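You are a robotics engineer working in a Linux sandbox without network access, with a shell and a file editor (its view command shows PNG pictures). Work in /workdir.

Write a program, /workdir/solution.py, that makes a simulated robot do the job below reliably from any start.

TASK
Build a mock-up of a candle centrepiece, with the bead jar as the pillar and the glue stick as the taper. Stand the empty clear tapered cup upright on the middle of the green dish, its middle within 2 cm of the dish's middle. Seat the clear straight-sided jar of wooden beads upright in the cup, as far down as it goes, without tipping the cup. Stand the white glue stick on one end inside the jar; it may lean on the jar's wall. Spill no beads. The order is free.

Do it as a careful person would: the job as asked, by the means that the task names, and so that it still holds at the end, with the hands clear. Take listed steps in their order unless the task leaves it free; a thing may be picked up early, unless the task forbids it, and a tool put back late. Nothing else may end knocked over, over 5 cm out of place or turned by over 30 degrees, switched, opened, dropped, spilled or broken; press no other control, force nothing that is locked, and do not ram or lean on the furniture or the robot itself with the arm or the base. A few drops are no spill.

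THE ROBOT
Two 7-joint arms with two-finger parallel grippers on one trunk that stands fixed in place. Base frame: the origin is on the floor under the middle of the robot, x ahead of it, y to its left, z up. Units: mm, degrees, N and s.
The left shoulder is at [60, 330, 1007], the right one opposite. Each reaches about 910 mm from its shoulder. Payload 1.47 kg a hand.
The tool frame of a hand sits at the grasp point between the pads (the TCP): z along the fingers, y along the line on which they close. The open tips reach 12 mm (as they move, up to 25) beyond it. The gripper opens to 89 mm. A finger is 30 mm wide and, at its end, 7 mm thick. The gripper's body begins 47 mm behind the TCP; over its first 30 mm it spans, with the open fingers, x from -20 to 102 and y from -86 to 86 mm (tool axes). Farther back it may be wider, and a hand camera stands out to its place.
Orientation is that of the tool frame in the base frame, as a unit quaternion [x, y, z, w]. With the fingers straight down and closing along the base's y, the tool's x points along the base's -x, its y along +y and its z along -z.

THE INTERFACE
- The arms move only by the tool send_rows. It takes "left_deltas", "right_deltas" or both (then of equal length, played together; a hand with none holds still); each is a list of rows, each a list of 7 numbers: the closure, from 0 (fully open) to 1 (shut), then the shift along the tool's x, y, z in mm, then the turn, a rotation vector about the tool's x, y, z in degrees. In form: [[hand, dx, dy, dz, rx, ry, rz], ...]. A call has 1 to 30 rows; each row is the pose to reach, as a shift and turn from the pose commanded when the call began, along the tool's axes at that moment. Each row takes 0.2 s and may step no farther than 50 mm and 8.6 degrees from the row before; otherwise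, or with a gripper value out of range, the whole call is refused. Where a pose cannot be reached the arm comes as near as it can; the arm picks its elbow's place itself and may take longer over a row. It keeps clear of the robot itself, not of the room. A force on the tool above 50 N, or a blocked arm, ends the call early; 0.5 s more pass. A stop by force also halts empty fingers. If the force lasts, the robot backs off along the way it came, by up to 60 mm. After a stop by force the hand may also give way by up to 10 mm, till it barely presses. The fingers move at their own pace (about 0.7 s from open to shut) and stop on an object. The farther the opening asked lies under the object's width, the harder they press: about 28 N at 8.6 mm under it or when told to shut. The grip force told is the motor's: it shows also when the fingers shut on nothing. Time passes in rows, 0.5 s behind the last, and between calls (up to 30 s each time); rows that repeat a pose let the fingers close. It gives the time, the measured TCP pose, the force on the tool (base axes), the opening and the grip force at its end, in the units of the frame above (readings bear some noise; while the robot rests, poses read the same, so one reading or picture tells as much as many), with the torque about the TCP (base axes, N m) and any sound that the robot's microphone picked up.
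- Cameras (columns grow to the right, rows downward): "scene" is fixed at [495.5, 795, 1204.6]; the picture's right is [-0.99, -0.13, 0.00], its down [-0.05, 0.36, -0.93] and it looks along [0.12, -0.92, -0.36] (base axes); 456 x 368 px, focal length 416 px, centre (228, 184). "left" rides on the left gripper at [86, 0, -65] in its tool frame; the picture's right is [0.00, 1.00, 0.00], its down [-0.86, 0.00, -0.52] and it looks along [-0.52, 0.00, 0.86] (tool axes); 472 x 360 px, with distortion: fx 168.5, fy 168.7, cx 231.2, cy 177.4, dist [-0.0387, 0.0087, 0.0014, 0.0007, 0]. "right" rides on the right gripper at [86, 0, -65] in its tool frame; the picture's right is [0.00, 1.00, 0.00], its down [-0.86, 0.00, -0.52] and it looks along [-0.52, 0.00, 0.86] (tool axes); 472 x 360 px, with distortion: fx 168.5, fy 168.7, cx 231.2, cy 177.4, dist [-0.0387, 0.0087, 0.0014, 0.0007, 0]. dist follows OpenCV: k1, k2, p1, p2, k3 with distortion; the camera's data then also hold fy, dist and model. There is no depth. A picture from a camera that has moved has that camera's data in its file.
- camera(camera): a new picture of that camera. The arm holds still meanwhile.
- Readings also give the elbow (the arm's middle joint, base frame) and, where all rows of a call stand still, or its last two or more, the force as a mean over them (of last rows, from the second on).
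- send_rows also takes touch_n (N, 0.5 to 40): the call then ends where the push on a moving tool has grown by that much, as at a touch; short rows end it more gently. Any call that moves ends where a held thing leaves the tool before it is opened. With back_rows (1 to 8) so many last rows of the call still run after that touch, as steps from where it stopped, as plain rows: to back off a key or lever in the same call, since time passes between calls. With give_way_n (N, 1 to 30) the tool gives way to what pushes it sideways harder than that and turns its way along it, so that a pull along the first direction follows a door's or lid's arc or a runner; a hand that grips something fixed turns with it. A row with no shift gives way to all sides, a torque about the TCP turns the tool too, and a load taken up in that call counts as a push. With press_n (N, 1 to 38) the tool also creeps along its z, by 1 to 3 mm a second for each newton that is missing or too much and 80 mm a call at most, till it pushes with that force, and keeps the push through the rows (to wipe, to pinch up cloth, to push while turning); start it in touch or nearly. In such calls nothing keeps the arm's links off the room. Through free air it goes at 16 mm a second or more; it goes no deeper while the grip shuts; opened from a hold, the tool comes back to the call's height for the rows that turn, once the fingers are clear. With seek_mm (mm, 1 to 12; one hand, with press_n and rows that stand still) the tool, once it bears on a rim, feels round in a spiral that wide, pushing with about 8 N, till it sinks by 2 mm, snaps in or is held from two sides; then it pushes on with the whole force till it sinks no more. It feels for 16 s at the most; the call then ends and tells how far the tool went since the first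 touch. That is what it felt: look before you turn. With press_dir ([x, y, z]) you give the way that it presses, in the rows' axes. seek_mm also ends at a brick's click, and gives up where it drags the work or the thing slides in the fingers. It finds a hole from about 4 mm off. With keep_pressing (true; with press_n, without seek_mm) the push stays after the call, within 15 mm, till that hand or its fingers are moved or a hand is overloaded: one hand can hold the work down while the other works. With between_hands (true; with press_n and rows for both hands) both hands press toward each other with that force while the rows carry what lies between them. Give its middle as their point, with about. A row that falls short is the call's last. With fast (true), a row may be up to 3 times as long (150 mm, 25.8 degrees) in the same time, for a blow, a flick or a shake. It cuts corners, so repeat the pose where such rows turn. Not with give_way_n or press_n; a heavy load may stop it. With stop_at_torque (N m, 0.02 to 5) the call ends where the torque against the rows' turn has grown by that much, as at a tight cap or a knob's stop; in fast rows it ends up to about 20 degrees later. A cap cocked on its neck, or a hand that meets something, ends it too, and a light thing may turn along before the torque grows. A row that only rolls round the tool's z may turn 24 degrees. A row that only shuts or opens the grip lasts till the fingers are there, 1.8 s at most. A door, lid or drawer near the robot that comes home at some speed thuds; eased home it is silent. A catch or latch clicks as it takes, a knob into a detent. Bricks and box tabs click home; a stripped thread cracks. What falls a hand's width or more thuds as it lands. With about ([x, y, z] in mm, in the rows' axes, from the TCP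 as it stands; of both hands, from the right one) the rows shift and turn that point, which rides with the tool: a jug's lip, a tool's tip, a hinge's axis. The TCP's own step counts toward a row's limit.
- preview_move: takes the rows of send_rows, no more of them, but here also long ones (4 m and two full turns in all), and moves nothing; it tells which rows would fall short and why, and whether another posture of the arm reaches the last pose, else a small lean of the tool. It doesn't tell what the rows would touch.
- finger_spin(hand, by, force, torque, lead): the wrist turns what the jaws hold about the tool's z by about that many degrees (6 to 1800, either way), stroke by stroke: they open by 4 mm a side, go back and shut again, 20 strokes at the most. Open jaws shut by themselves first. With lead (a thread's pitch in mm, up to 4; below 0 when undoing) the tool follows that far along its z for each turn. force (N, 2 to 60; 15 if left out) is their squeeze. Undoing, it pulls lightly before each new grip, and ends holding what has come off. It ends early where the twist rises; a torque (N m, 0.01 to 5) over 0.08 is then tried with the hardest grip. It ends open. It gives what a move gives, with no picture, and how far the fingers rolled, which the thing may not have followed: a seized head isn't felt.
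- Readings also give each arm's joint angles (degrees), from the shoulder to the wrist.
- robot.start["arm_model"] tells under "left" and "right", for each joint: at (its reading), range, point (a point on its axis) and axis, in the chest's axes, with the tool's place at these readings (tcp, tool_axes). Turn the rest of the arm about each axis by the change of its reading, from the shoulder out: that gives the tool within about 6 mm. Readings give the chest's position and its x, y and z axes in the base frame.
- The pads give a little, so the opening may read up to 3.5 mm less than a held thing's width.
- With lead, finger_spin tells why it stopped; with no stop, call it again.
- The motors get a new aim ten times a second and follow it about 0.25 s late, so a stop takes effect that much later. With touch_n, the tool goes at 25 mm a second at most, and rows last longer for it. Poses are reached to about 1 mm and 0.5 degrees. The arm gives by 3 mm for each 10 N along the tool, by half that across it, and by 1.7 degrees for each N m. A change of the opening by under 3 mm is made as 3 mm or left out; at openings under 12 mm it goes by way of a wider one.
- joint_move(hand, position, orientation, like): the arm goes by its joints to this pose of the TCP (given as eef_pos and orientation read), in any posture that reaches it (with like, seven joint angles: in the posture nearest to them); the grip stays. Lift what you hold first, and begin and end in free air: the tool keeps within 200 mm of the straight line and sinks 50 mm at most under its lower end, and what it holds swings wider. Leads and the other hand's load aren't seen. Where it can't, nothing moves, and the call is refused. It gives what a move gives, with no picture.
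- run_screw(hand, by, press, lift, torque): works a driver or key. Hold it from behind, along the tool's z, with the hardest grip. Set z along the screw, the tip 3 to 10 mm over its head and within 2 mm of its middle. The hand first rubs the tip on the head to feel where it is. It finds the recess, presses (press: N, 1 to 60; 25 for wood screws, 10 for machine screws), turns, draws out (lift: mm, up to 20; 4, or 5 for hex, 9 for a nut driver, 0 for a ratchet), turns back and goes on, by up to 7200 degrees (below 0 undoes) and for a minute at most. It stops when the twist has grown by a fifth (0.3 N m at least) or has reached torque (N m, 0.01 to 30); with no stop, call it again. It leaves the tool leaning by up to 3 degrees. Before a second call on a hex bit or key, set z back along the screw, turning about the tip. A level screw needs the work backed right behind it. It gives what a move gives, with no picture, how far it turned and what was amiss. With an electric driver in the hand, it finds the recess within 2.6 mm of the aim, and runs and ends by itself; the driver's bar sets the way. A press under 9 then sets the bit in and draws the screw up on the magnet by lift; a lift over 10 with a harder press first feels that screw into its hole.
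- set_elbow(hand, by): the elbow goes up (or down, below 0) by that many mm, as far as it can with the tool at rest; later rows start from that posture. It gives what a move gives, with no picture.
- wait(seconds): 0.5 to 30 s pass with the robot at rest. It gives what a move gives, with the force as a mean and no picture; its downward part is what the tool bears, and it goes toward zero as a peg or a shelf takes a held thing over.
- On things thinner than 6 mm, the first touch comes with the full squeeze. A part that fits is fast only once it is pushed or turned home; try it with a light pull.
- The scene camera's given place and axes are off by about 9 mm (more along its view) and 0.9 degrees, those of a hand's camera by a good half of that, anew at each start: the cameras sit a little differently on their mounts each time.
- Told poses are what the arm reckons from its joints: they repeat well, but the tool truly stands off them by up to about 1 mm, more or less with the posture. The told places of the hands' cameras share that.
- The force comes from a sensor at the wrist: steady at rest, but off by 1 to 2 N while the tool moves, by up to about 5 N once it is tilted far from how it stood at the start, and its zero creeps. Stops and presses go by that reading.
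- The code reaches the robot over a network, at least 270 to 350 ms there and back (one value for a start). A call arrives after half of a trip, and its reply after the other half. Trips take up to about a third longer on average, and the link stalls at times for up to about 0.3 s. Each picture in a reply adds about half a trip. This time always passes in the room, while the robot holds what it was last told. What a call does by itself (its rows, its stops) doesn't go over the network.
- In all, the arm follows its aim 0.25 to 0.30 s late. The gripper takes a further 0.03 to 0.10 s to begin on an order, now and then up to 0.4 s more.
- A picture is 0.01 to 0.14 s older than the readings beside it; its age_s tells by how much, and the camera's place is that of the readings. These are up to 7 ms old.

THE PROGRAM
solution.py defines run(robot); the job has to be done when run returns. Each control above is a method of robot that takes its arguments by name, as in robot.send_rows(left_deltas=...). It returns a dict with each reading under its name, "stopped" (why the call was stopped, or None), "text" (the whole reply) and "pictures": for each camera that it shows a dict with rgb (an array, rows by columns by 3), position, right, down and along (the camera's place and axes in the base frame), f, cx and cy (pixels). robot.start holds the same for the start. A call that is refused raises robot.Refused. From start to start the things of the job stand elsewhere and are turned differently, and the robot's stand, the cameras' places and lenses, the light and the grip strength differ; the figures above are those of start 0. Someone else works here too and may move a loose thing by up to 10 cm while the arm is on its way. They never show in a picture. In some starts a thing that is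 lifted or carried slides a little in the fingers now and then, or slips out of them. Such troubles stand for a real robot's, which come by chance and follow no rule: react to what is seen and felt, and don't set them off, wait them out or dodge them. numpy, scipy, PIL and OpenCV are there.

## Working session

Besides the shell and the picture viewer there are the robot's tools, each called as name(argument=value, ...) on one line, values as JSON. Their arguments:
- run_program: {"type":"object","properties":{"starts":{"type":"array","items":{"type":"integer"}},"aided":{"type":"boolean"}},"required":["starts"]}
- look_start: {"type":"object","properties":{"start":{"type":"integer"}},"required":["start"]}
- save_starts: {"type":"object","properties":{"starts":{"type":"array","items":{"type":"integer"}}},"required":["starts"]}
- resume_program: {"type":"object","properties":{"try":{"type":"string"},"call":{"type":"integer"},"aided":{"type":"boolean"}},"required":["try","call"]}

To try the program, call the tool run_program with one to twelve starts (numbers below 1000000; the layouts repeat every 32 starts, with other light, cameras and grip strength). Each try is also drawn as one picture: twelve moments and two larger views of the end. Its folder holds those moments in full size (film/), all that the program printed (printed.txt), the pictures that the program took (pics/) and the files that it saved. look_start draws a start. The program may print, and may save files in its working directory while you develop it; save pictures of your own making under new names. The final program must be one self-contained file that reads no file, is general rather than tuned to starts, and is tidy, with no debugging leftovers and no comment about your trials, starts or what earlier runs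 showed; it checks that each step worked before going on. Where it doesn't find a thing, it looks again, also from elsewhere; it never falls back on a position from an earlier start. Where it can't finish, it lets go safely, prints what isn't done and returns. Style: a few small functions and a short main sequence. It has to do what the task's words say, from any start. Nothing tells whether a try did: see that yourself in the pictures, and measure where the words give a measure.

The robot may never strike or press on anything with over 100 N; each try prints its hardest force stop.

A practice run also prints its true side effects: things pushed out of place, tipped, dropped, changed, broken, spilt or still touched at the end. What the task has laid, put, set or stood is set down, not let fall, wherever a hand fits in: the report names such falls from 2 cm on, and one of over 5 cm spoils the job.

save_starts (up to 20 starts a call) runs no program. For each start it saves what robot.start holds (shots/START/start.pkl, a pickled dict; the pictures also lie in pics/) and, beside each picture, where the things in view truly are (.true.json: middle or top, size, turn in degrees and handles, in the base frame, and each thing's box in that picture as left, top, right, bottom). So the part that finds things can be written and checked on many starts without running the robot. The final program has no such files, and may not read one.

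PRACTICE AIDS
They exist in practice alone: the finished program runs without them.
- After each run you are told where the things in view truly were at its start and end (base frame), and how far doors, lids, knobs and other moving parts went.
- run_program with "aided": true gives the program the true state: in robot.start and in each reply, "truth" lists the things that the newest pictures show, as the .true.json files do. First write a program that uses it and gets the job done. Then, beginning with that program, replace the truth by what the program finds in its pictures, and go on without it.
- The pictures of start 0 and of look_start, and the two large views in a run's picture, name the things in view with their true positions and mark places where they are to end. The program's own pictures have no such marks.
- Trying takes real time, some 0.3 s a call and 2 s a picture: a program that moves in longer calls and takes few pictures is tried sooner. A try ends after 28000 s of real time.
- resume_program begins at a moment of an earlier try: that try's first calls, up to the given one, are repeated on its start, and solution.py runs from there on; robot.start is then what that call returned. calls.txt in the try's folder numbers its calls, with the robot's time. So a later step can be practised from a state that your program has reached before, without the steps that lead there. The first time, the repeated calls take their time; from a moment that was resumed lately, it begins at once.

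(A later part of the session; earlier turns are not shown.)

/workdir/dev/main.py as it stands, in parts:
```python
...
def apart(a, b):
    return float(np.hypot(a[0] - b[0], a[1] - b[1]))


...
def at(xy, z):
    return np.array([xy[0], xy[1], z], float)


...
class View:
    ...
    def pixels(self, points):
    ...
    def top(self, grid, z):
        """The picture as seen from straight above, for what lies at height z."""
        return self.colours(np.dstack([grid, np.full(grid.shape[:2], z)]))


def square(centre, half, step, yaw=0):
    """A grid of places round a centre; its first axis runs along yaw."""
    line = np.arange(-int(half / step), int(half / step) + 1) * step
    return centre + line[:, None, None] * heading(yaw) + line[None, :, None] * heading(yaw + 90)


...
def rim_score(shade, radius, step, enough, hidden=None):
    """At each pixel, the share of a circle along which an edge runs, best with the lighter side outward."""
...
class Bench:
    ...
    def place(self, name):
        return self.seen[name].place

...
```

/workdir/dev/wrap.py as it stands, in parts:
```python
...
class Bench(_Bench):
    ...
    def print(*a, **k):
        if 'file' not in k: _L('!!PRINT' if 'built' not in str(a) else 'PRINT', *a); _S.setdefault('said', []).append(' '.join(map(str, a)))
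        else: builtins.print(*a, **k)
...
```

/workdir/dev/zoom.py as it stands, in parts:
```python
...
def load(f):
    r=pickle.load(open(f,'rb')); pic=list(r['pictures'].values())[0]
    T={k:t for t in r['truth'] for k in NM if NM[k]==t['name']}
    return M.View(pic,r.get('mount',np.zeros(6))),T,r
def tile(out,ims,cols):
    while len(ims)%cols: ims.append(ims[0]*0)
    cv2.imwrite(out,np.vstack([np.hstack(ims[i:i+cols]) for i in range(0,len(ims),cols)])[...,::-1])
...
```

```bash
cd /workdir && sed -n 420,1100p dev/main.py
```

```text
    def park(self):
        """Wait high at the side, with the elbow straight above the arm."""
        place = at(SHOULDER[self.side] + 420 * heading(12 * self.sign), TABLE + 300)
        self.lift_to(CLEAR)
        self.move(place, 25, 0)
        try:
            self.read(self.robot.joint_move(
                hand=self.side, position=place.tolist(), orientation=self.aimed(place, 25, 0).as_quat().tolist(),
                like=[-12, -30, 0, 135, 0, 50, 0]))
            self.take_measured()
        except self.robot.Refused:
            pass

    def look(self):
        return View(self.robot.camera(camera=self.side)["pictures"][self.side], self.mount)


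# ---------------------------------------------------------------- the job

class Bench:
    """The two hands, where the things were last seen, and where the table is bare."""

    def __init__(self, robot):
        self.hands = [Hand(robot, side) for side in SHOULDER]
        self.active = None
        self.seen = {}
        self.grid = square(np.array([700.0, 0.0]), 500, 5.0)
        self.bare = np.zeros(self.grid.shape[:2], bool)

    def use(self, hand):
        if self.active not in (None, hand):
            self.active.park()
        self.active = hand
        return hand

    def nearest(self, *places):
        return min(self.hands, key=lambda hand: hand.stretch(*places))

    def place(self, name):
        return self.seen[name].place

    def note(self, name, xy):
        self.seen[name] = Sighting(np.array(xy[:2]), 0, 0)

    def on_dish(self, name):
        return name != "dish" and name in self.seen and apart(self.place(name), self.place("dish")) < 35


def get_ready(bench):
    """Fit each camera's mount, then note the bare table and where the things stand."""
    for hand in bench.hands:
        hand.park()
    for hand in bench.hands:
        bench.use(hand)
        for y in (200, 100, 300):
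            hand.move(at((720, y * hand.sign), CLEAR + 30), SLANT, 0)
            hand.settle()
            mount = fit_mount(hand.look(), hand)
            if mount is not None:
                hand.mount = mount
                break
        else:
            raise Stuck(f"the {hand.side} camera does not show its fingers")
        for y in (260, 60):
            survey(bench, hand, (600, y * hand.sign), ("dish", "cup", "jar", "stick"))


def survey(bench, hand, xy, names):
    """Look over the table from high up and keep the best sighting of each thing."""
    bench.use(hand).lift_to(CLEAR)
    hand.move(at(xy, CLEAR + 30), SLANT, 0)
    view = hand.look()
    in_front = view.pixels(np.dstack([bench.grid, np.full(bench.bare.shape, TABLE)]))[..., 1] < 270
    bench.bare |= in_front & bare_table(view.top(bench.grid, TABLE), 5.0)
    for name in names:
        sighting = find(view, name, view.place[:2] + 70 * hand.outward(view.place), 280)
        if not sighting or bench.nearest(sighting.place).stretch(sighting.place) > REACH + 30:
            continue
        if name not in bench.seen or sighting.score > bench.seen[name].score:
            bench.seen[name] = sighting


def look_over(hand, xy, z=CLEAR, short=45):
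    """A picture from above a place, or from somewhat short of it."""
    if apart(hand.place, xy) > short + 40:
        hand.lift_to(CLEAR)
    hand.move(at(xy - short * hand.outward(xy), z), SLANT, 0)
    return hand.look()


def locate(bench, name, hand=None):
    """See a thing from above and return the view. If it is not where it was, search the table for it."""
    lookouts = [(x, y) for x in (620, 720, 540) for y in (-120, 120, -350, 350)]
    if name in bench.seen:
        lookouts.sort(key=lambda xy: apart(xy, bench.place(name) - (60, 0)))
    while True:
        for _ in range(3):
            if name not in bench.seen:
                break
            last = bench.place(name)
            viewer = hand or bench.active
            if viewer.stretch(last) > REACH + 30:
                viewer = bench.nearest(last)
            view = look_over(bench.use(viewer), last)
            sighting = find(view, name, last, 140)
            if not sighting:
                del bench.seen[name]
                break
            bench.seen[name] = sighting
            if apart(sighting.place, last) < 25:
                return view
        if not lookouts:
            raise Stuck(f"the {name} was not found")
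        xy = lookouts.pop(0)
        survey(bench, bench.nearest(xy), xy, [name])


def free_spot(bench, hand, name, reach):
    """Bare table that both hands reach, as far as may be from the other things."""
    survey(bench, hand, (620, 20 * hand.sign), [])
    room = cv2.distanceTransform(bench.bare.astype(np.uint8), cv2.DIST_L2, 3) * 5.0
    stretch = np.max([np.linalg.norm(bench.grid - shoulder, axis=2) for shoulder in SHOULDER.values()], axis=0)
    others = np.min([np.linalg.norm(bench.grid - s.place, axis=2) for n, s in bench.seen.items() if n != name], axis=0)
    worth = np.minimum(others, 200) + 1.5 * np.minimum(room, 100) - 0.1 * stretch
    worth[(stretch > reach) | (room < 40) | (others < 125)] = -np.inf
    if not np.isfinite(worth.max()):
        raise Stuck(f"there is no free spot to pass the {name} on")
    return bench.grid[np.unravel_index(worth.argmax(), worth.shape)]


def foot_height(bench, name):
    return IN_DISH if bench.on_dish(name) else TABLE


def pick_round(bench, hand, name):
    """Take the cup or the jar by its top, after a last look from close by."""
    shape, foot = ROUND[name], foot_height(bench, name)
    kind, within = ("cup on dish", 12) if name == "cup" and bench.on_dish(name) else (name, 110)
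    for _ in range(4):
        last = bench.place(name)
        sighting = find(look_over(hand, last, foot + shape.grasp_height + 45), kind, last, within)
        if not sighting:
            raise Setback(f"the {name} is no longer there")
        bench.seen[name] = sighting
        if hand.stretch(sighting.place) > REACH + 15:
            raise Setback(f"the {name} has moved out of reach")
        if apart(sighting.place, last) < 4:
            break
    else:
        raise Setback(f"the {name} keeps moving")
    if hand.move(at(sighting.place, foot + shape.grasp_height), touch=4):
        raise Setback(f"the fingers met something on the way to the {name}")
    hand.grip(name, shape.width)


def carry(bench, hand, xy):
    """Carry low over the table, and higher only where the other tall thing is in the way."""
    name = hand.holding
    other = bench.seen.get("jar" if name == "cup" else "cup")
    way = np.linspace(hand.place[:2], xy, 50)
    blocked = other is not None and np.linalg.norm(way - other.place, axis=1).min() < 110
    hand.lift_to(TABLE + (118 if blocked else 48) + ROUND[name].grasp_height)
    hand.move(at(xy, hand.place[2]))


def set_down(bench, hand, foot, slack=22):
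    """Lower the held round thing till it bears. Let go only if that is at the right height, and tell."""
    name = hand.holding
    level = foot + ROUND[name].grasp_height
    if not hand.move(at(hand.place, level - 15), touch=4) or hand.place[2] > level + slack:
        return False
    bench.note(name, hand.place)
    hand.jaws(OPEN)
    hand.move(hand.place - 60 * hand.attitude.apply(UP))
    return True


def cup_onto_dish(bench, hand):
    """Hold the cup over the dish, see the dish through it, and set it down on the middle."""
    for _ in range(3):
        dish = bench.place("dish")
        carry(bench, hand, dish)
        sighting = find(hand.look(), "dish", dish, 120)
        if not sighting or hand.stretch(sighting.place) > REACH + 15:
            break
        bench.seen["dish"] = sighting
        if apart(sighting.place, dish) < 4 and set_down(bench, hand, IN_DISH, 18):
            return
    raise Setback("the cup could not be set on the dish")


def jar_into_cup(bench, hand):
    """See the cup from beside it, then lower the jar into it, allowing for how the jar hangs in the fingers."""
    beads = bead_template(hand.look(), hand)
    cup, outward = bench.place("cup"), hand.outward(bench.place("cup"))
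    across = np.array([-outward[1], outward[0]])
    over = IN_DISH + ROUND["cup"].height + 25 + ROUND["jar"].grasp_height
    carry(bench, hand, cup - 75 * outward + 125 * across * np.sign((hand.place[:2] - cup) @ across + 0.1))
    hand.lift_to(over)
    view = hand.look()
    sighting = find(view, "cup on dish", cup, 25)
    if not sighting or apart(sighting.place, cup) > 6 or not find(view, "dish", bench.place("dish"), 8):
        raise Setback("the cup has moved")
    cup = (cup + sighting.place) / 2
    for shift in (0, 0, -3 * outward, 3 * outward, 3 * across, -3 * across):
        hand.move(at(cup, over))
        ahead, sunk, lean = jar_in_hand(hand.look(), hand, beads)
        if abs(lean) > 3:
            hand.move(hand.place, hand.tilt - lean)
            ahead, sunk, lean = jar_in_hand(hand.look(), hand, beads)
        hand.move(at(cup + shift - ahead * outward, over + sunk - 12))
        if set_down(bench, hand, IN_CUP + sunk, 14):
            return
        hand.lift_to(over)
    raise Setback("the jar did not go down into the cup")


def bring_round(bench, name, goal, finish):
    """Take the cup or the jar to its goal, or to where the other hand can go on with it."""
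    if name not in bench.seen:
        locate(bench, name)
    hand = bench.nearest(bench.place(name), bench.place(goal))
    spot = None
    if hand.stretch(bench.place(name), bench.place(goal)) > REACH:
        hand = bench.nearest(bench.place(name))
        if hand is bench.nearest(bench.place(goal)):
            raise Stuck(f"the {name} or the {goal} is out of reach")
        spot = free_spot(bench, hand, name, REACH - 50)
    if not bench.on_dish(name):
        locate(bench, name, hand)
    if hand.stretch(bench.place(name)) > REACH + 15:
        return
    pick_round(bench, bench.use(hand), name)
    if spot is None:
        return finish(bench, hand)
    carry(bench, hand, spot)
    if not set_down(bench, hand, TABLE):
        raise Setback(f"the {name} did not come to rest on the table")


def stick_grasp(bench, hand):
    """The place and the roll for taking the better end of the stick from straight above."""
    stick, choices = bench.seen["stick"], []
    for yaw in (stick.yaw, stick.yaw + 180):
        xy = stick.place + heading(yaw) * STICK_TO_TCP
        roll = wrap(hand.bearing(xy) - yaw)
        crowded = max(0, 130 - min(apart(xy + d * heading(yaw), bench.place("jar")) for d in (0, 40, 80)))
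        cost = 3 * max(hand.stretch(xy), REACH_DOWN - 20) + 0.2 * abs(roll) + 3 * crowded + 500 * (abs(roll) > 165)
        choices.append((cost, xy, roll))
    return min(choices, key=lambda choice: choice[0])[1:]


def pick_stick(bench, hand):
    """Pinch one end of the lying stick, so that it hangs down once the hand is level."""
    xy, roll = stick_grasp(bench, hand)
    hand.move(at(xy, CLEAR), 0, roll)
    hand.jaws(34)
    hand.move(at(xy, TABLE + 45))
    if not hand.move(at(xy, TABLE + 14), touch=3) or hand.place[2] > TABLE + 29:
        raise Setback("the fingers did not come down on the table")
    hand.move(at(xy, hand.place[2] + 1.5))
    hand.grip("stick", STICK_WIDTH)
    hand.lift_to(TABLE + 80)


def lay_stick(bench, hand, spot, yaw):
    """Lay the stick down with its middle at the spot and its held end toward yaw."""
    xy = spot + heading(yaw) * STICK_TO_TCP
    hand.move(at(xy, hand.place[2]), 0, wrap(hand.bearing(xy) - yaw))
    hand.move(at(xy, TABLE + 26), touch=12)
    bench.note("stick", spot)
    hand.jaws(34)
    hand.lift_to(TABLE + 70)
    hand.jaws(OPEN)


def stand_stick(bench, hand):
    """Turn the stick upright, lower it into the middle of the jar and push it down among the beads."""
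    jar = bench.place("jar")
    rim = IN_CUP + ROUND["jar"].height
    over = rim + STICK_LENGTH + 30
    if apart(hand.place, jar) > 200:
        halt = jar + 160 * (hand.place[:2] - jar) / apart(hand.place, jar) + (50, 0)
        halt -= hand.outward(halt) * max(hand.stretch(halt) - REACH + 30, 0)
        hand.move(at(halt, TABLE + 145), SLANT, 0)
    hand.lift_to(over)
    hand.move(at(jar - 10 * hand.outward(jar), over), 62, 0)
    droop = stick_droop(hand.look(), hand)
    if droop > 32:
        hand.move(at(jar - 40 * hand.outward(jar), over))
        droop = stick_droop(hand.look(), hand, 22)
    if droop > 55:
        raise Setback("the stick has swung too far in the fingers")
    grip = hand.aimed(at(jar, over), 90 - droop, 0).apply(STICK_GRIP)
    hand.move(at(jar - grip[:2], over), 90 - droop)
    level = rim + FINGER_HALF + 5 - 25 * np.sin(np.radians(max(droop, 0)))
    hand.move(at(hand.place, level), touch=4)
    if hand.place[2] > level + 25:
        raise Setback("the stick met something above the beads")
    hand.jaws(45)
    hand.lift_to(over)
    hand.jaws(OPEN)


def bring_stick(bench):
    """Take the stick to the jar, or to where the other hand can go on with it."""
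    def able(hand):
        return hand.stretch(stick_grasp(bench, hand)[0]) <= REACH_DOWN

    locate(bench, "stick")
    if not any(map(able, bench.hands)):
        raise Stuck("the stick lies out of reach")
    hand = min(filter(able, bench.hands), key=lambda hand: hand.stretch(bench.place("jar")))
    direct = hand.stretch(bench.place("jar")) <= REACH + 10
    spot = None if direct else free_spot(bench, hand, "stick", REACH_DOWN)
    if hand is not bench.active or not direct:
        locate(bench, "stick", hand)
    if hand is not bench.active or not able(hand):
        return
    pick_stick(bench, hand)
    if direct:
        stand_stick(bench, hand)
    else:
        lay_stick(bench, hand, spot, 90 * hand.sign)


def inspect(bench):
    """Look at the dish and return the name of the first thing that it still lacks."""
    view = locate(bench, "dish")
    dish = bench.place("dish")
    jar = find(view, "jar in cup", dish, 30)
    if jar:
        bench.seen["jar"] = bench.seen["cup"] = jar
        if apart(jar.place, dish) > 20:
            raise Stuck("the cup with the jar stands off the dish's middle")
        return None if stick_in_jar(view, jar.place) else "stick"
    if not bench.on_dish("cup"):
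        return "cup"
    cup = find(look_over(bench.active, dish, CLEAR, 110), "cup on dish", bench.place("cup"), 25)
    if not cup:
        del bench.seen["cup"]
        return "cup"
    bench.seen["cup"] = cup
    return "jar" if apart(cup.place, dish) < 12 else "cup"


def put_back(bench):
    """After a setback: set a held thing down where it was taken, and get the hand clear."""
    hand = bench.active
    name = hand.holding
    with suppress(Setback):
        if name == "stick":
            hand.lift_to(CLEAR + 55)
            yaw = min((bench.seen[name].yaw + turn for turn in (0, 180)),
                      key=lambda yaw: hand.stretch(bench.place(name) + heading(yaw)))
            lay_stick(bench, hand, bench.place(name), yaw)
        elif name:
            carry(bench, hand, bench.place(name))
            set_down(bench, hand, foot_height(bench, name), 40)
    if hand.lost:
        bench.note(hand.lost, hand.place)
        hand.lost = None
    hand.jaws(OPEN)
    hand.lift_to(CLEAR)


def run(robot):
    bench = Bench(robot)
    missing = "cup"
    try:
        get_ready(bench)
        for _ in range(20):
            try:
                missing = inspect(bench)
                if missing == "cup":
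                    bring_round(bench, "cup", "dish", cup_onto_dish)
                elif missing == "jar":
                    bring_round(bench, "jar", "cup", jar_into_cup)
                elif missing == "stick":
                    bring_stick(bench)
                else:
                    break
            except Setback as setback:
                print(f"Trying again: {setback}.")
                put_back(bench)
    except (Stuck, robot.Refused) as reason:
        print(f"Stopping: {reason}.")
        if bench.active:
            put_back(bench)
    if bench.active:
        bench.active.park()
    steps = ["cup", "jar", "stick"]
    print("Not in place: " + ", ".join(steps[steps.index(missing):]) if missing else "The centrepiece is built.")
```

```bash
cd /workdir && cat dev/wrap.py dev/build.sh dev/ev.sh dev/zoom.py dev/mont.py dev/ed.py dev/evf.py; ls runs; ls runs/009*12* 
```

```text
# ======== development wrapper ========
import pickle as _pk, sys as _sys, traceback as _tb
_N = {'rinsing cup': 'cup', 'bead jar': 'jar', 'green dish': 'dish', 'glue stick': 'stick'}
_S = dict(T={}, n=0, t=0, rel=None, calls=0)
_log = None
def _L(*a):
    print('%6.1f' % _S['t'], *a, file=_log); _log.flush()
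def _where():
    f = _sys._getframe(2); out = []
    while f:
        n = f.f_code.co_name
        if n not in ('run', '_run', 'call', '<genexpr>', 'send', 'look', '<module>') and f.f_code.co_filename == _where.__code__.co_filename: out.append(n)
        f = f.f_back
    return out
class _Proxy:
    def __init__(s, r): s.r = r; s.start = r.start; s.Refused = r.Refused; s.note(r.start, '')
    def note(s, rep, w):
        held = [h.holding for h in _S.get('hands', []) if h.holding]
        _S['fresh'] = {_N[t['name']] for t in rep.get('truth') or [] if t['name'] in _N}
        for t in rep.get('truth') or []:
            k = _N.get(t['name'])
            if not k: continue
            o = _S['T'].get(k)
            if o and k not in held and not (k == 'stick' and o['centre'][2] > 840 and t['centre'][2] > 840) and np.linalg.norm(np.subtract(o['centre'], t['centre'])) > 3.5:
                _L('!!MOVED', k, o['centre'], '->', t['centre'], 'tilt', t['tilt'], 'yaw', o['yaw'], t['yaw'], w)
            _S['T'][k] = t
    def __getattr__(s, name):
        def call(**kw):
            w = _where(); _S['calls'] += 1
            try: rep = getattr(s.r, name)(**kw)
            except s.r.Refused as e: _L('!!REFUSED', name, e, w); raise
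            _S['t'] = rep.get('t', _S['t']); s.note(rep, '/'.join(w[:3]))
            if name == 'camera':
                c = kw['camera']; h = [h for h in _S['hands'] if h.side == c][0]; _S['n'] += 1
                nm = '%02d_%s_%s' % (_S['n'], c[0], '.'.join(x for x in w[:3][::-1] if x != 'look_over'))
                _pk.dump(dict(pictures={c: dict(rep['pictures'][c])}, truth=rep.get('truth') or [], arm=(h.measured[0], h.measured[1].as_quat(), h.opening), cmd=(h.place, h.attitude.as_quat()), mount=h.mount, holding=h.holding), open(nm + '.pkl', 'wb'))
                _L('#%d' % _S['calls'], 'pic', nm)
            else:
                c = kw.get('hand') or ('left' if 'left_deltas' in kw else 'right' if 'right_deltas' in kw else None)
                if c:
                    h = [h for h in _S['hands'] if h.side == c][0]; p = np.array(rep[c + '_eef_pos']); x = ''
                    if h.holding in _S['fresh']:
                        t = _S['T'][h.holding]; rel = Rotation.from_quat(rep[c + '_orientation']).inv().apply(t['centre'] - p)
                        x = 'rel %s tilt %s' % (rel.round(1), t['tilt'])
                        if _S['rel'] is not None and np.linalg.norm(rel - _S['rel']) > 2.5: x += ' !!SLID %s %s' % (h.holding, (rel - _S['rel']).round(1)); _S['rel'] = rel
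                        if _S['rel'] is None: _S['rel'] = rel
                    elif not h.holding: _S['rel'] = None
                    _L('#%d' % _S['calls'], c[0], '/'.join(w[:3]), p, 'o', rep[c + '_opening'], 'F', rep[c + '_contact_force'], 'q', np.round(rep[c + '_joint angles']).astype(int), (rep['stopped'] or '')[:70], x)
            return rep
        return call
_find, _run, _Bench = find, run, Bench
def find(view, kind, near, within):
    s = _find(view, kind, near, within); name = kind.split()[0]; t = _S['T'].get(name); foot = FINDERS[kind][1]
    msg = 'find %s w%d: %s' % (kind, within, s and (s.place.round(1).tolist(), s.yaw, round(float(s.score), 2)))
    if t:
        c = np.array(t['centre']); there = apart(c, near) <= within and name in _S['fresh'] and (abs(t['foot_top_z'][0] - foot) < 12)
        if s: msg += ' err %s' % (s.place - c[:2]).round(1) + ((' wrong' if apart(s.place, c) > 20 else '') if within > 150 else ' !!WRONG' if apart(s.place, c) > (7 if name == 'stick' else 4) else '')
        elif there: msg += ' !!MISSED' if within <= 150 else ' missed'
    _L('   ', msg); return s
_jih = jar_in_hand
def jar_in_hand(view, hand, beads):
    r = _jih(view, hand, beads); t = _S['T'].get('jar')
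    if t:
        c = np.array(t['centre']); out = (c[:2] - hand.measured[0][:2]) @ hand.outward(c); sunk = hand.measured[0][2] - 42.5 - c[2]
        _L('    inhand', np.round(r, 1), 'true out %.1f sunk %.1f tilt %d' % (out, sunk, t['tilt']), '!!WRONG' if abs(abs(r[2]) - t['tilt']) > 3.5 or abs(r[0] - out - 24 * np.sin(np.radians(r[2]))) > 2.5 else '')
    return r
_droop, _inj = stick_droop, stick_in_jar
def stick_droop(view, hand, about=0):
    d = _droop(view, hand, about); t = _S['T'].get('stick')
    if t:
        v = hand.measured[1].inv().apply(t['centre'] - hand.measured[0]) - STICK_GRIP; true = np.degrees(np.arctan2(v[2], -v[0]))
        _L('    droop', d, 'true %.1f len %.1f' % (true, np.hypot(v[0], v[2])), '!!WRONG' if abs(d - min(true, 35 + about)) > 6 else '')
    return d
def stick_in_jar(view, jar):
    d = _inj(view, jar); t = _S['T'].get('stick'); true = bool(t and apart(t['centre'], jar) < 40 and t['centre'][2] > 830)
    _L('    in jar', d, '!!WRONG' if d != true else '')
    return d
class Bench(_Bench):
    def __init__(s, r): _Bench.__init__(s, r); _S['hands'] = s.hands
def run(robot):
    global _log, print
    _log = open('log.txt', 'w'); np.set_printoptions(suppress=True)
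    import builtins
    def print(*a, **k):
        if 'file' not in k: _L('!!PRINT' if 'built' not in str(a) else 'PRINT', *a); _S.setdefault('said', []).append(' '.join(map(str, a)))
        else: builtins.print(*a, **k)
    try: _run(_Proxy(robot))
    except Exception: _L('!!CRASH', _tb.format_exc()); builtins.print('CRASH')
    _L('END', {k: (t['centre'], t['tilt'], t['foot_top_z']) for k, t in _S['T'].items()}, [h.mount.round(1).tolist() for h in _S['hands']])
    builtins.print(_S.get('said', [''])[-1])
cd /workdir; cp dev/main.py solution.py
[ "$1" = final ] && exit
cat dev/wrap.py >> solution.py
[ "$1" = truth ] && echo "USE_TRUTH = True" >> solution.py || echo "USE_TRUTH = False" >> solution.py
python3 -c "import solution"
for d in "$@"; do echo "== $d"; grep -e '!!' -e END $d/log.txt | sed -e 's/\.0\([],]\)/\1/g' -e 's/ o [0-9.]* F .* q \[[^]]*\]//' | cut -c1-${W:-200} | tail -${N:-14}; done
import sys,pickle,numpy as np,cv2
sys.path.insert(0,'dev'); import main as M
NM={'cup':'rinsing cup','jar':'bead jar','dish':'green dish','stick':'glue stick'}
def load(f):
    r=pickle.load(open(f,'rb')); pic=list(r['pictures'].values())[0]
    T={k:t for t in r['truth'] for k in NM if NM[k]==t['name']}
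    return M.View(pic,r.get('mount',np.zeros(6))),T,r
def tile(out,ims,cols):
    while len(ims)%cols: ims.append(ims[0]*0)
    cv2.imwrite(out,np.vstack([np.hstack(ims[i:i+cols]) for i in range(0,len(ims),cols)])[...,::-1])
if __name__=='__main__':
    out,cols,name,half,sc=sys.argv[1],int(sys.argv[2]),sys.argv[3],int(sys.argv[4]),float(sys.argv[5]); ims=[]
    for f in sys.argv[6:]:
        v,T,r=load(f)
        if name not in T: continue
        u=v.pixels(np.array(T[name]['centre'],float))
        im=cv2.getRectSubPix(v.picture['rgb'],(2*half,2*half),(float(u[0]),float(u[1])))
        im=cv2.resize(im,None,fx=sc,fy=sc,interpolation=cv2.INTER_CUBIC)
        cv2.putText(im,f.split('/')[-2][2:]+'/'+f.split('/')[-1][:2],(3,12),0,.45,(255,0,0),1); ims.append(im)
    tile(out,ims,cols)
import sys,pickle,numpy as np,cv2
def load(f):
    r=pickle.load(open(f,'rb')); return list(r['pictures'].values())[0],r
if __name__=='__main__':
    out,cols,sc=sys.argv[1],int(sys.argv[2]),float(sys.argv[3]); ims=[]
    for f in sys.argv[4:]:
        im=load(f)[0]['rgb'] if f.endswith('pkl') else cv2.imread(f)[...,::-1]
        c=np.zeros((368,472,3),np.uint8); c[:im.shape[0],:im.shape[1]]=im
        c=cv2.resize(c,None,fx=sc,fy=sc,interpolation=cv2.INTER_CUBIC)
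        cv2.putText(c,f.split('/')[-1][:-4],(5,15),0,.5,(255,0,0),1); ims.append(c)
    while len(ims)%cols: ims.append(ims[0]*0)
    cv2.imwrite(out,np.vstack([np.hstack(ims[i:i+cols]) for i in range(0,len(ims),cols)])[...,::-1])
import re
class Ed:
    def __init__(s,f='/workdir/dev/main.py'): s.f=f; s.s=open(f).read()
    def rep(s,a,b,all=False):
        assert s.s.count(a)>=1,a
        assert all or s.s.count(a)==1,('many',a)
        s.s=s.s.replace(a,b)
    def func(s,name,new):
        m=re.search(r'^def %s\(.*?(?=\n\n\n|\Z)'%name,s.s,re.S|re.M)
        if not new: s.s=s.s[:m.start()]+s.s[m.end()+3:]
        else: s.s=s.s[:m.start()]+new.strip('\n')+s.s[m.end():]
    def save(s): open(s.f,'w').write(s.s.rstrip('\n')+'\n')
"""evf.py name glob... : score at truth / best false score per picture kind"""
import sys,glob,re,collections,numpy as np
sys.path.insert(0,'dev'); import main as M; from zoom import load
from multiprocessing import Pool
name=sys.argv[1]
def one(f):
    v,T,r=load(f); kind=re.sub(r'^\d+_._','',f.split('/')[-1][:-4]); held=r['holding']
    th='jar' if name=='nest' else name
    if kind=='get_ready' or held==th or 'stick' in kind and name!='stick' and name!='dish': return
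    tcp=r['arm'][0]; out=[]
    def run(c,within,foot,present,tag):
        if name=='stick':
            s=M.best_stick(v,c+(20,-15),within); e=s.place-c
            return (tag,f,s.score if present and np.hypot(*e)<12 else np.nan,e,s.score if not present or np.hypot(*e)>=12 else 0)
        step=1. if within<=150 else 2.
        g=M.square(c,within+70,step); sc=M.FINDERS['jar in cup' if name=='nest' else name][0](v,g,step,foot); d=np.linalg.norm(g-c,axis=2)
        tol=6 if step==1 else 16
        i=np.unravel_index(np.where(d<=tol,sc,-9).argmax(),sc.shape)
        far=(d<=within)&(d>(14 if name=='cup' and step==1 else 45)) if present else d<=within
        e=g[i]-c; o=M.heading(np.degrees(np.arctan2(*(r['arm'][0][:2]-M.SHOULDER['left' if '_l_' in f else 'right'])[::-1])))
        return (tag,f,sc[i] if present else np.nan,np.array([e@o,np.cross(np.r_[o,0],np.r_[e,0])[2]]),np.where(far,sc,-9).max())
    t=T.get(th); c=t and np.array(t['centre'][:2]); foot=t and t['foot_top_z'][0]
    dish=T.get('dish') and np.array(T['dish']['centre'][:2])
    d=t and M.apart(c,tcp)
    if 'survey' in kind:
        if t and name!='nest' and M.apart(c,v.place)<260 and foot<763 and v.pixels(M.at(c,800))[1]<230: out.append(run(c,250,M.TABLE,True,'survey'))
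    elif name=='dish':
        if t and d<170 and not 'pick' in kind: out.append(run(c,130,M.TABLE,True,kind+' d%d'%(round(d/50)*50)+(' jar' if 'jar' in T and M.apart(T['jar']['centre'],c)<30 else '')))
    elif name=='stick':
        if t and kind.endswith('locate') and d<100 and foot<770 and not held: out.append(run(c,130,0,True,kind))
        elif kind.endswith('locate') and (not t or d>230): out.append(run(v.place[:2],130,0,False,'absent'))
    elif 'inspect' in kind or 'jar_into' in kind:
        if dish is None: return
        dd=M.apart(dish,tcp); there=bool(t) and M.apart(c,dish)<25; nested='jar' in T and M.apart(T['jar']['centre'],dish)<25 and not held
        if name=='cup' and 80<dd<170 and not nested: out.append(run(c if there else dish,25,M.IN_DISH,there,kind+(' absent' if not there else '')))
        if name=='nest' and dd<70 and not held: out.append(run(c if there else dish,25,M.IN_CUP,there,kind+(' absent' if not there else '')))
    elif name!='nest' and not held:
        if t and d<75: out.append(run(c,110,M.TABLE if foot<762 else M.IN_DISH,True,kind+' d%d'%(round(d/45)*45)))
        elif not t or d>110: out.append(run(tcp[:2],20 if 'pick' in kind else 60,M.TABLE,False,'absent '+kind))
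    return out
if __name__=='__main__':
    fs=sorted(f for p in sys.argv[2:] for f in glob.glob(p+'/*.pkl')); R=collections.defaultdict(list)
    for o in Pool().map(one,fs):
        for x in o or []: R[x[0]].append(x[1:])
    sh=lambda f:f[6:8]+'s'+f.split('start')[1][:6].split('_')[0]
    for k,x in sorted(R.items()):
        s=np.array([a[1] for a in x]); fa=np.array([a[3] for a in x]); ok=~np.isnan(s); e=np.array([a[2] for a in x])[ok]
        line='%-36s n%3d'%(k[-36:],len(x))
        if ok.any(): line+=' true min %.2f (%s) p10 %.2f med %.2f err %s sd %s max %.1f'%(np.nanmin(s),sh(x[np.nanargmin(s)][0]),np.nanpercentile(s,10),np.nanmedian(s),e.mean(0).round(1),e.std(0).round(1),np.hypot(*e.T).max())
        print(line,'| false max %.2f (%s)'%(fa.max(),sh(x[fa.argmax()][0])), 'BEATEN %d'%(fa>s).sum() if (fa>s).any() else '')
003_start0
004_start2
005_start2
006_start0
006_start1
006_start3
006_start4
006_start5
006_start6
006_start7
006_start8
007_start0
007_start1
008_start0
008_start29
008_start3
008_start4
008_start5
008_start6
008_start7
008_start8
009_start10
009_start11
009_start12
009_start13
009_start2
009_start29
009_start4
009_start9
01_l_get_ready.pkl
02_l_get_ready.survey.pkl
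03_l_get_ready.survey.pkl
04_r_get_ready.pkl
05_r_get_ready.survey.pkl
06_r_get_ready.survey.pkl
07_r_inspect.locate.pkl
08_l_bring_round.locate.pkl
09_l_bring_round.locate.survey.pkl
10_l_bring_round.locate.survey.pkl
11_l_bring_round.locate.survey.pkl
12_r_bring_round.locate.survey.pkl
13_r_bring_round.locate.survey.pkl
14_l_bring_round.locate.survey.pkl
15_l_bring_round.locate.pkl
16_l_bring_round.locate.survey.pkl
17_l_bring_round.locate.pkl
18_r_bring_round.locate.survey.pkl
19_l_bring_round.locate.survey.pkl
20_l_bring_round.locate.pkl
21_r_bring_round.locate.survey.pkl
22_r_bring_round.locate.survey.pkl
23_r_bring_round.locate.survey.pkl
calls.txt
film
film.png
log.txt
pics
printed.txt
solution.py
```

```bash
cd /workdir && nproc && grep -e find -e pic runs/009_start12/log.txt | cut -c1-150 | head -50; python3 dev/mont.py /tmp/a.png 2 1.6 runs/009_start12/{08,15}_l_bring_round.locate.pkl runs/009_start11/$(ls runs/009_start11 | grep jar_into | sed -n 2p) runs/009_start11/$(ls runs/009_start11 | grep inspect | sed -n 3p); ls runs/009_start11 | head -30
```

```text
2
  29.5 #9 pic 01_l_get_ready
  32.2 #11 pic 02_l_get_ready.survey
  32.2     find dish w280: ([682.9, 286.6], 0, 0.99) err [ 1.9 -0.4]
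  32.2     find cup w280: ([724.9, 106.6], 0, 0.49) err [ 1.9 -0.4]
  32.2     find jar w280: None
  32.2     find stick w280: None
  37.3 #13 pic 03_l_get_ready.survey
  37.3     find dish w280: ([681.4, 285.1], 0, 0.79) err [ 0.4 -1.9]
  37.3     find cup w280: None missed
  37.3     find jar w280: ([806.1, -127.1], 0, 0.72) err [ 1.1 -0.1]
  37.3     find stick w280: ([628.7, -184.8], 86, 0.56) err [ -1.3 -34.8] wrong
  49.3 #18 pic 04_r_get_ready
  52.0 #20 pic 05_r_get_ready.survey
  52.0     find dish w280: None
  52.0     find cup w280: None
  52.0     find jar w280: ([803.9, -128.3], 0, 0.71) err [-1.1 -1.3]
  52.0     find stick w280: ([630.5, -152.3], 89, 0.61) err [ 0.5 -2.3]
  57.1 #22 pic 06_r_get_ready.survey
  57.1     find dish w280: None
  57.1     find cup w280: ([723.7, 106.9], 0, 0.48) err [ 0.7 -0.1]
  57.1     find jar w280: ([805.9, -127.2], 0, 0.72) err [ 0.9 -0.2]
  57.1     find stick w280: None missed
  62.9 #24 pic 07_r_inspect.locate
  62.9     find dish w140: ([681.5, 287.1], 0, 0.99) err [0.5 0.1]
  62.9     find jar in cup w30: None
  74.3 #28 pic 08_l_bring_round.locate
  74.3     find cup w140: None !!MISSED
  76.3 #30 pic 09_l_bring_round.locate.survey
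  76.3     find cup w280: None missed
  78.5 #32 pic 10_l_bring_round.locate.survey
  78.5     find cup w280: None missed
  81.4 #34 pic 11_l_bring_round.locate.survey
  81.4     find cup w280: None missed
  90.0 #38 pic 12_r_bring_round.locate.survey
  90.0     find cup w280: None missed
  92.2 #40 pic 13_r_bring_round.locate.survey
  92.2     find cup w280: None missed
  99.9 #44 pic 14_l_bring_round.locate.survey
  99.9     find cup w280: ([725.1, 106.6], 0, 0.55) err [ 2.1 -0.4]
 103.2 #46 pic 15_l_bring_round.locate
 103.2     find cup w140: None !!MISSED
 106.4 #48 pic 16_l_bring_round.locate.survey
 106.4     find cup w280: ([724.7, 106.8], 0, 0.55) err [ 1.7 -0.2]
 109.6 #50 pic 17_l_bring_round.locate
 109.6     find cup w140: None !!MISSED
 118.4 #54 pic 18_r_bring_round.locate.survey
 118.4     find cup w280: None missed
 125.7 #58 pic 19_l_bring_round.locate.survey
 125.7     find cup w280: ([725.8, 106.2], 0, 0.53) err [ 2.8 -0.8]
 129.1 #60 pic 20_l_bring_round.locate
01_l_get_ready.pkl
02_l_get_ready.survey.pkl
03_l_get_ready.survey.pkl
04_r_get_ready.pkl
05_r_get_ready.survey.pkl
06_r_get_ready.survey.pkl
07_l_inspect.locate.pkl
08_l_bring_round.locate.pkl
09_l_bring_round.pick_round.pkl
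100_l_inspect.locate.pkl
101_l_inspect.pkl
102_l_bring_round.locate.pkl
103_l_bring_round.pick_round.pkl
104_l_bring_round.jar_into_cup.pkl
105_l_bring_round.jar_into_cup.pkl
106_l_inspect.locate.pkl
107_l_inspect.pkl
108_l_bring_round.locate.pkl
109_l_bring_round.pick_round.pkl
10_l_bring_round.pick_round.pkl
110_l_bring_round.jar_into_cup.pkl
111_l_bring_round.jar_into_cup.pkl
112_l_inspect.locate.pkl
113_l_inspect.pkl
114_l_bring_round.locate.pkl
115_l_bring_round.pick_round.pkl
116_l_bring_round.jar_into_cup.pkl
117_l_bring_round.jar_into_cup.pkl
118_l_inspect.locate.pkl
119_l_inspect.pkl
```

View /tmp/a.png

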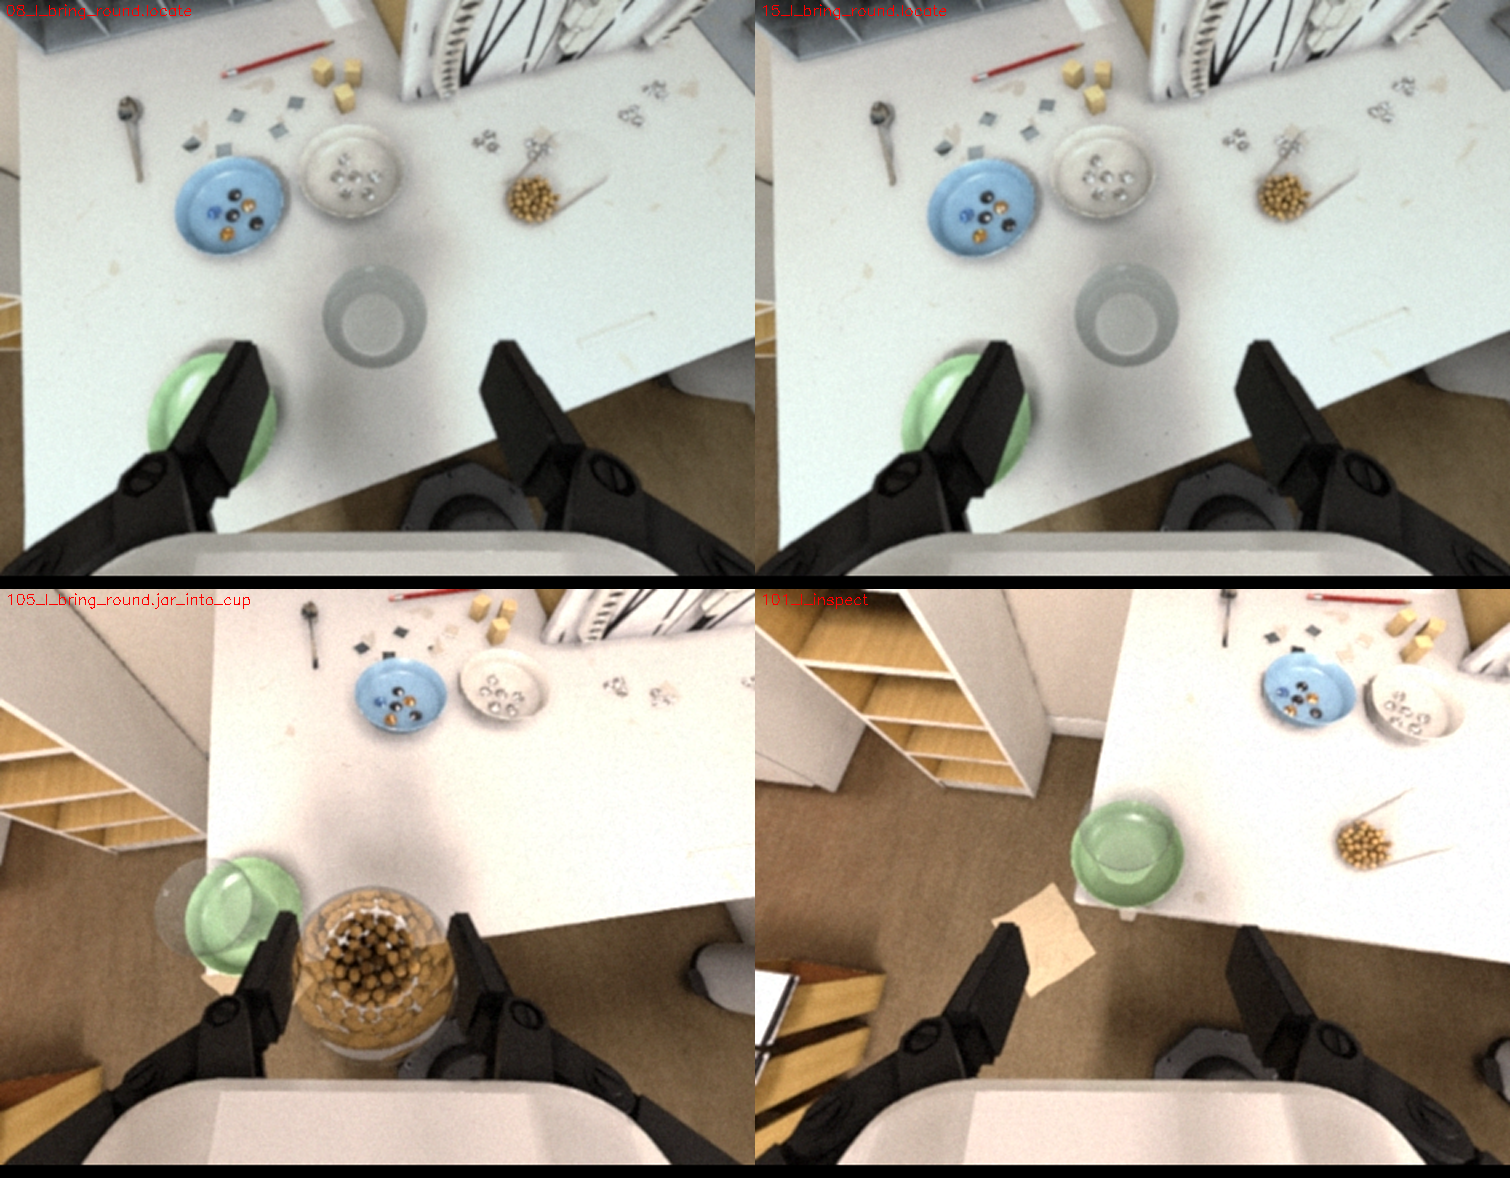

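```bash
cd /workdir && export OMP_NUM_THREADS=1 && python3 dev/evf.py cup 'runs/00[789]_*'; grep -h droop runs/00[89]_*/log.txt; ls runs/009_*/*stand_stick*
```

```text
absent bring_round.locate            n 41 | false max 0.29 (09s11/102) 
absent bring_round.pick_round        n 50 | false max 0.24 (08s29/24) 
bring_round.jar_into_cup             n 30 true min 0.24 (09s11/75) p10 0.24 med 0.47 err [-0.5 -2. ] sd [1.4 2.7] max 5.8 | false max 0.55 (08s8/21) BEATEN 15
bring_round.locate d45               n 23 true min 0.24 (09s12/08) p10 0.41 med 0.91 err [0.4 0.5] sd [0.9 0.6] max 2.2 | false max 0.42 (07s1/09) 
bring_round.pick_round d0            n  9 true min 0.44 (08s29/14) p10 0.49 med 0.59 err [1.8 1.7] sd [1.7 2. ] max 5.8 | false max 0.63 (08s4/10) 
bring_round.pick_round d45           n 19 true min 0.84 (09s2/10) p10 0.86 med 0.92 err [0.1 0.2] sd [0.6 0.5] max 1.4 | false max 0.70 (08s29/13) 
bring_round.pick_round d90           n  2 true min 0.51 (08s3/09) p10 0.52 med 0.57 err [0. 0.] sd [0. 0.] max 0.0 | false max 0.21 (09s11/09) 
inspect                              n 25 true min 0.50 (09s11/113) p10 0.54 med 0.69 err [-0.2  0.3] sd [0.8 0.4] max 2.2 | false max 0.49 (09s29/16) 
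inspect.locate                       n 11 true min 0.73 (08s8/12) p10 0.74 med 0.79 err [-0.6  0.3] sd [0.8 0.8] max 2.0 | false max 0.56 (08s8/16) 
inspect.locate absent                n  9 | false max 0.51 (08s29/07) 
survey                               n 54 true min 0.25 (09s12/10) p10 0.39 med 0.64 err [-0.2  0.4] sd [1.7 1.8] max 7.2 | false max 0.40 (08s29/02) 
 223.6     droop 1.0 true -0.1 len 42.6 
 180.8     droop 29.0 true 27.8 len 43.8 
 172.5     droop 0.0 true -1.5 len 42.5 
 287.1     droop -2.0 true -1.8 len 44.6 
 189.6     droop 0.0 true 0.6 len 42.8 
 276.7     droop -1.0 true -0.7 len 42.9 
 170.8     droop 0.0 true -1.2 len 41.3 
 180.7     droop -10.0 true -1.5 len 43.5 !!WRONG
 276.9     droop -10.0 true 1.0 len 46.5 !!WRONG
 170.4     droop 30.0 true 27.6 len 45.0 
 227.1     droop -10.0 true -0.1 len 44.5 !!WRONG
runs/009_start10/20_r_bring_stick.stand_stick.pkl
runs/009_start2/22_r_bring_stick.stand_stick.pkl
runs/009_start29/28_l_bring_stick.stand_stick.pkl
runs/009_start4/20_r_bring_stick.stand_stick.pkl
runs/009_start9/24_l_bring_stick.stand_stick.pkl
```

```bash
cd /workdir && cat > /tmp/dr.py <<'E'
import sys,glob,numpy as np,cv2
sys.path.insert(0,'dev'); import main as M; from zoom import load,tile
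from scipy.spatial.transform import Rotation as R
ims=[]
for f in sys.argv[1:]:
    v,T,r=load(f); p,q=r['cmd']; A=R.from_quat(q)
    angles=np.arange(-10,36.,5)
    ends=R.from_euler('y',angles[:,None],degrees=True).apply([9-100,0,-5.5])
    uv=v.pixels(p+A.apply(M.STICK_GRIP+ends))
    im=v.picture['rgb'][100:300,160:300]; im=cv2.resize(im,None,fx=2.5,fy=2.5,interpolation=cv2.INTER_CUBIC)
    for u in uv: cv2.circle(im,(int((u[0]-160+.5)*2.5)+20,int((u[1]-100+.5)*2.5)),1,(255,0,0),-1)
    cv2.putText(im,f.split('/')[-2][2:]+'/'+f.split('/')[-1][:2],(3,12),0,.45,(255,0,0),1); ims.append(im)
tile('/tmp/a.png',ims,5)
E
python3 /tmp/dr.py runs/009_*/*stand_stick*
```

```text
(no output)
```

View /tmp/a.png

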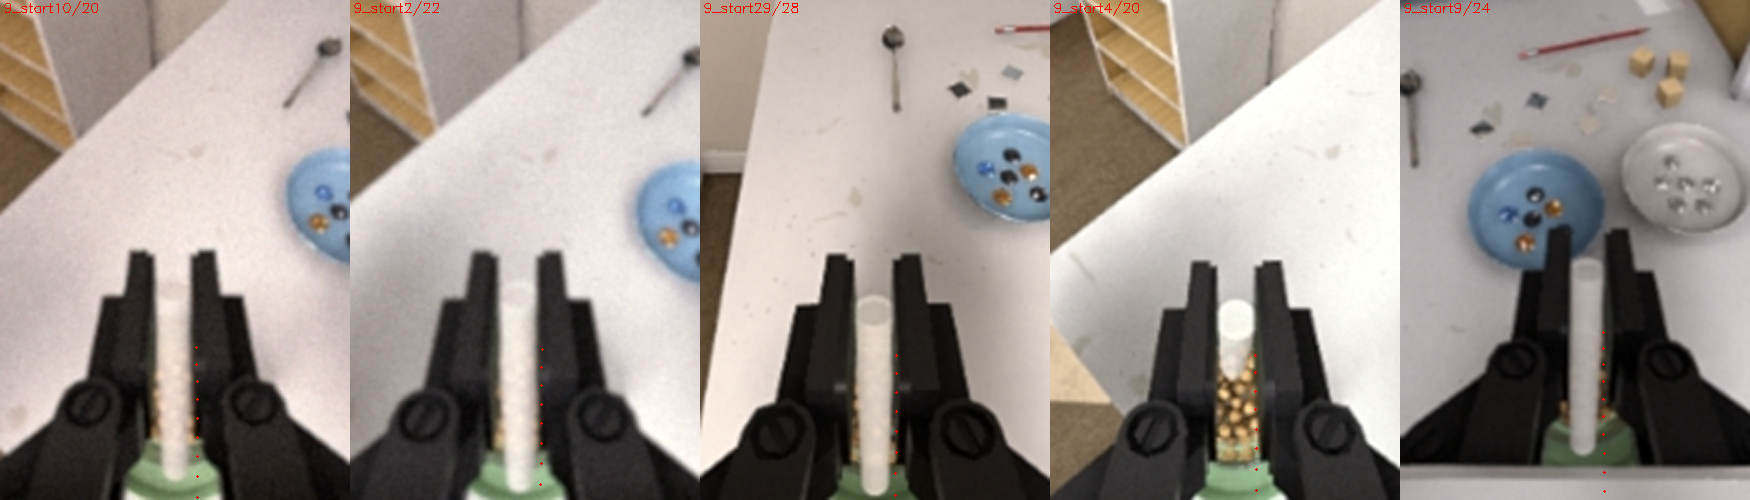

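```bash
cd /workdir && export OMP_NUM_THREADS=1 && cp dev/main.py dev/main_009.py && cat > /tmp/ct.py <<'E'
import sys,glob,numpy as np,cv2
sys.path.insert(0,'dev'); import main as M; from zoom import load
rows=[]
for f in sorted(glob.glob('runs/00[789]_*/*.pkl')):
    v,T,r=load(f)
    if r['holding'] or 'cup' not in T or T['cup']['foot_top_z'][0]>762: continue
    c=np.array(T['cup']['centre'][:2]); d=M.apart(c,v.place)
    if d>260 or v.pixels(M.at(c,800))[1]>230: continue
    g=M.square(c,80,1.); top=v.top(g,850); R=np.linalg.norm(g-c,axis=2)
    ok=(top.mean(2)>-1.1)&(np.ptp(top,axis=2)<0.2)
    i=top[(R<38)&ok]; o=top[(R>46)&(R<62)&ok]
    if len(i)<100 or len(o)<100: continue
    rim=M.rim_score(top[...,:2].mean(2),42,1.,0.008,top.mean(2)<-1.1)[76:85,76:85].max()
    df=i.mean(0)-o.mean(0)
    rows.append((f[5:24],d,v.place[2],rim,df.mean(),df[1]-df[0],df[2]-df[0],(i[:,1]-i[:,0]).mean()))
a=np.array([r[1:] for r in rows])
np.set_printoptions(suppress=True,precision=3,linewidth=150)
for lo,hi in ((0,60),(60,150),(150,260)):
    b=a[(a[:,0]>=lo)&(a[:,0]<hi)]; print(lo,hi,len(b)); print(np.percentile(b,[0,10,50,90,100],axis=0))
E
python3 /tmp/ct.py
```

```text
0 60 48
[[   8.547  943.523    0.719   -0.315    0.001   -0.005   -0.019]
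 [  25.609  982.881    0.952   -0.27     0.016    0.012    0.005]
 [  31.385 1062.632    0.974   -0.21     0.022    0.019    0.02 ]
 [  37.532 1082.926    0.991   -0.178    0.025    0.022    0.025]
 [  51.437 1097.8      0.994   -0.14     0.029    0.031    0.029]]
60 150 25
[[  63.859  992.698    0.398   -0.2     -0.008   -0.015   -0.007]
 [  71.524 1033.789    0.707   -0.162    0.011    0.01     0.016]
 [ 102.572 1097.353    0.886   -0.121    0.026    0.026    0.026]
 [ 144.67  1104.658    0.947   -0.04     0.029    0.038    0.032]
 [ 149.279 1108.639    0.965   -0.011    0.04     0.04     0.05 ]]
150 260 51
[[ 150.998 1061.978    0.031   -0.108   -0.01    -0.012   -0.006]
 [ 157.314 1090.7      0.292   -0.087    0.007    0.01     0.015]
 [ 196.879 1097.       0.648   -0.032    0.026    0.032    0.032]
 [ 246.85  1103.154    0.759    0.013    0.029    0.037    0.039]
 [ 259.067 1108.342    0.777    0.08     0.031    0.042    0.061]]
```

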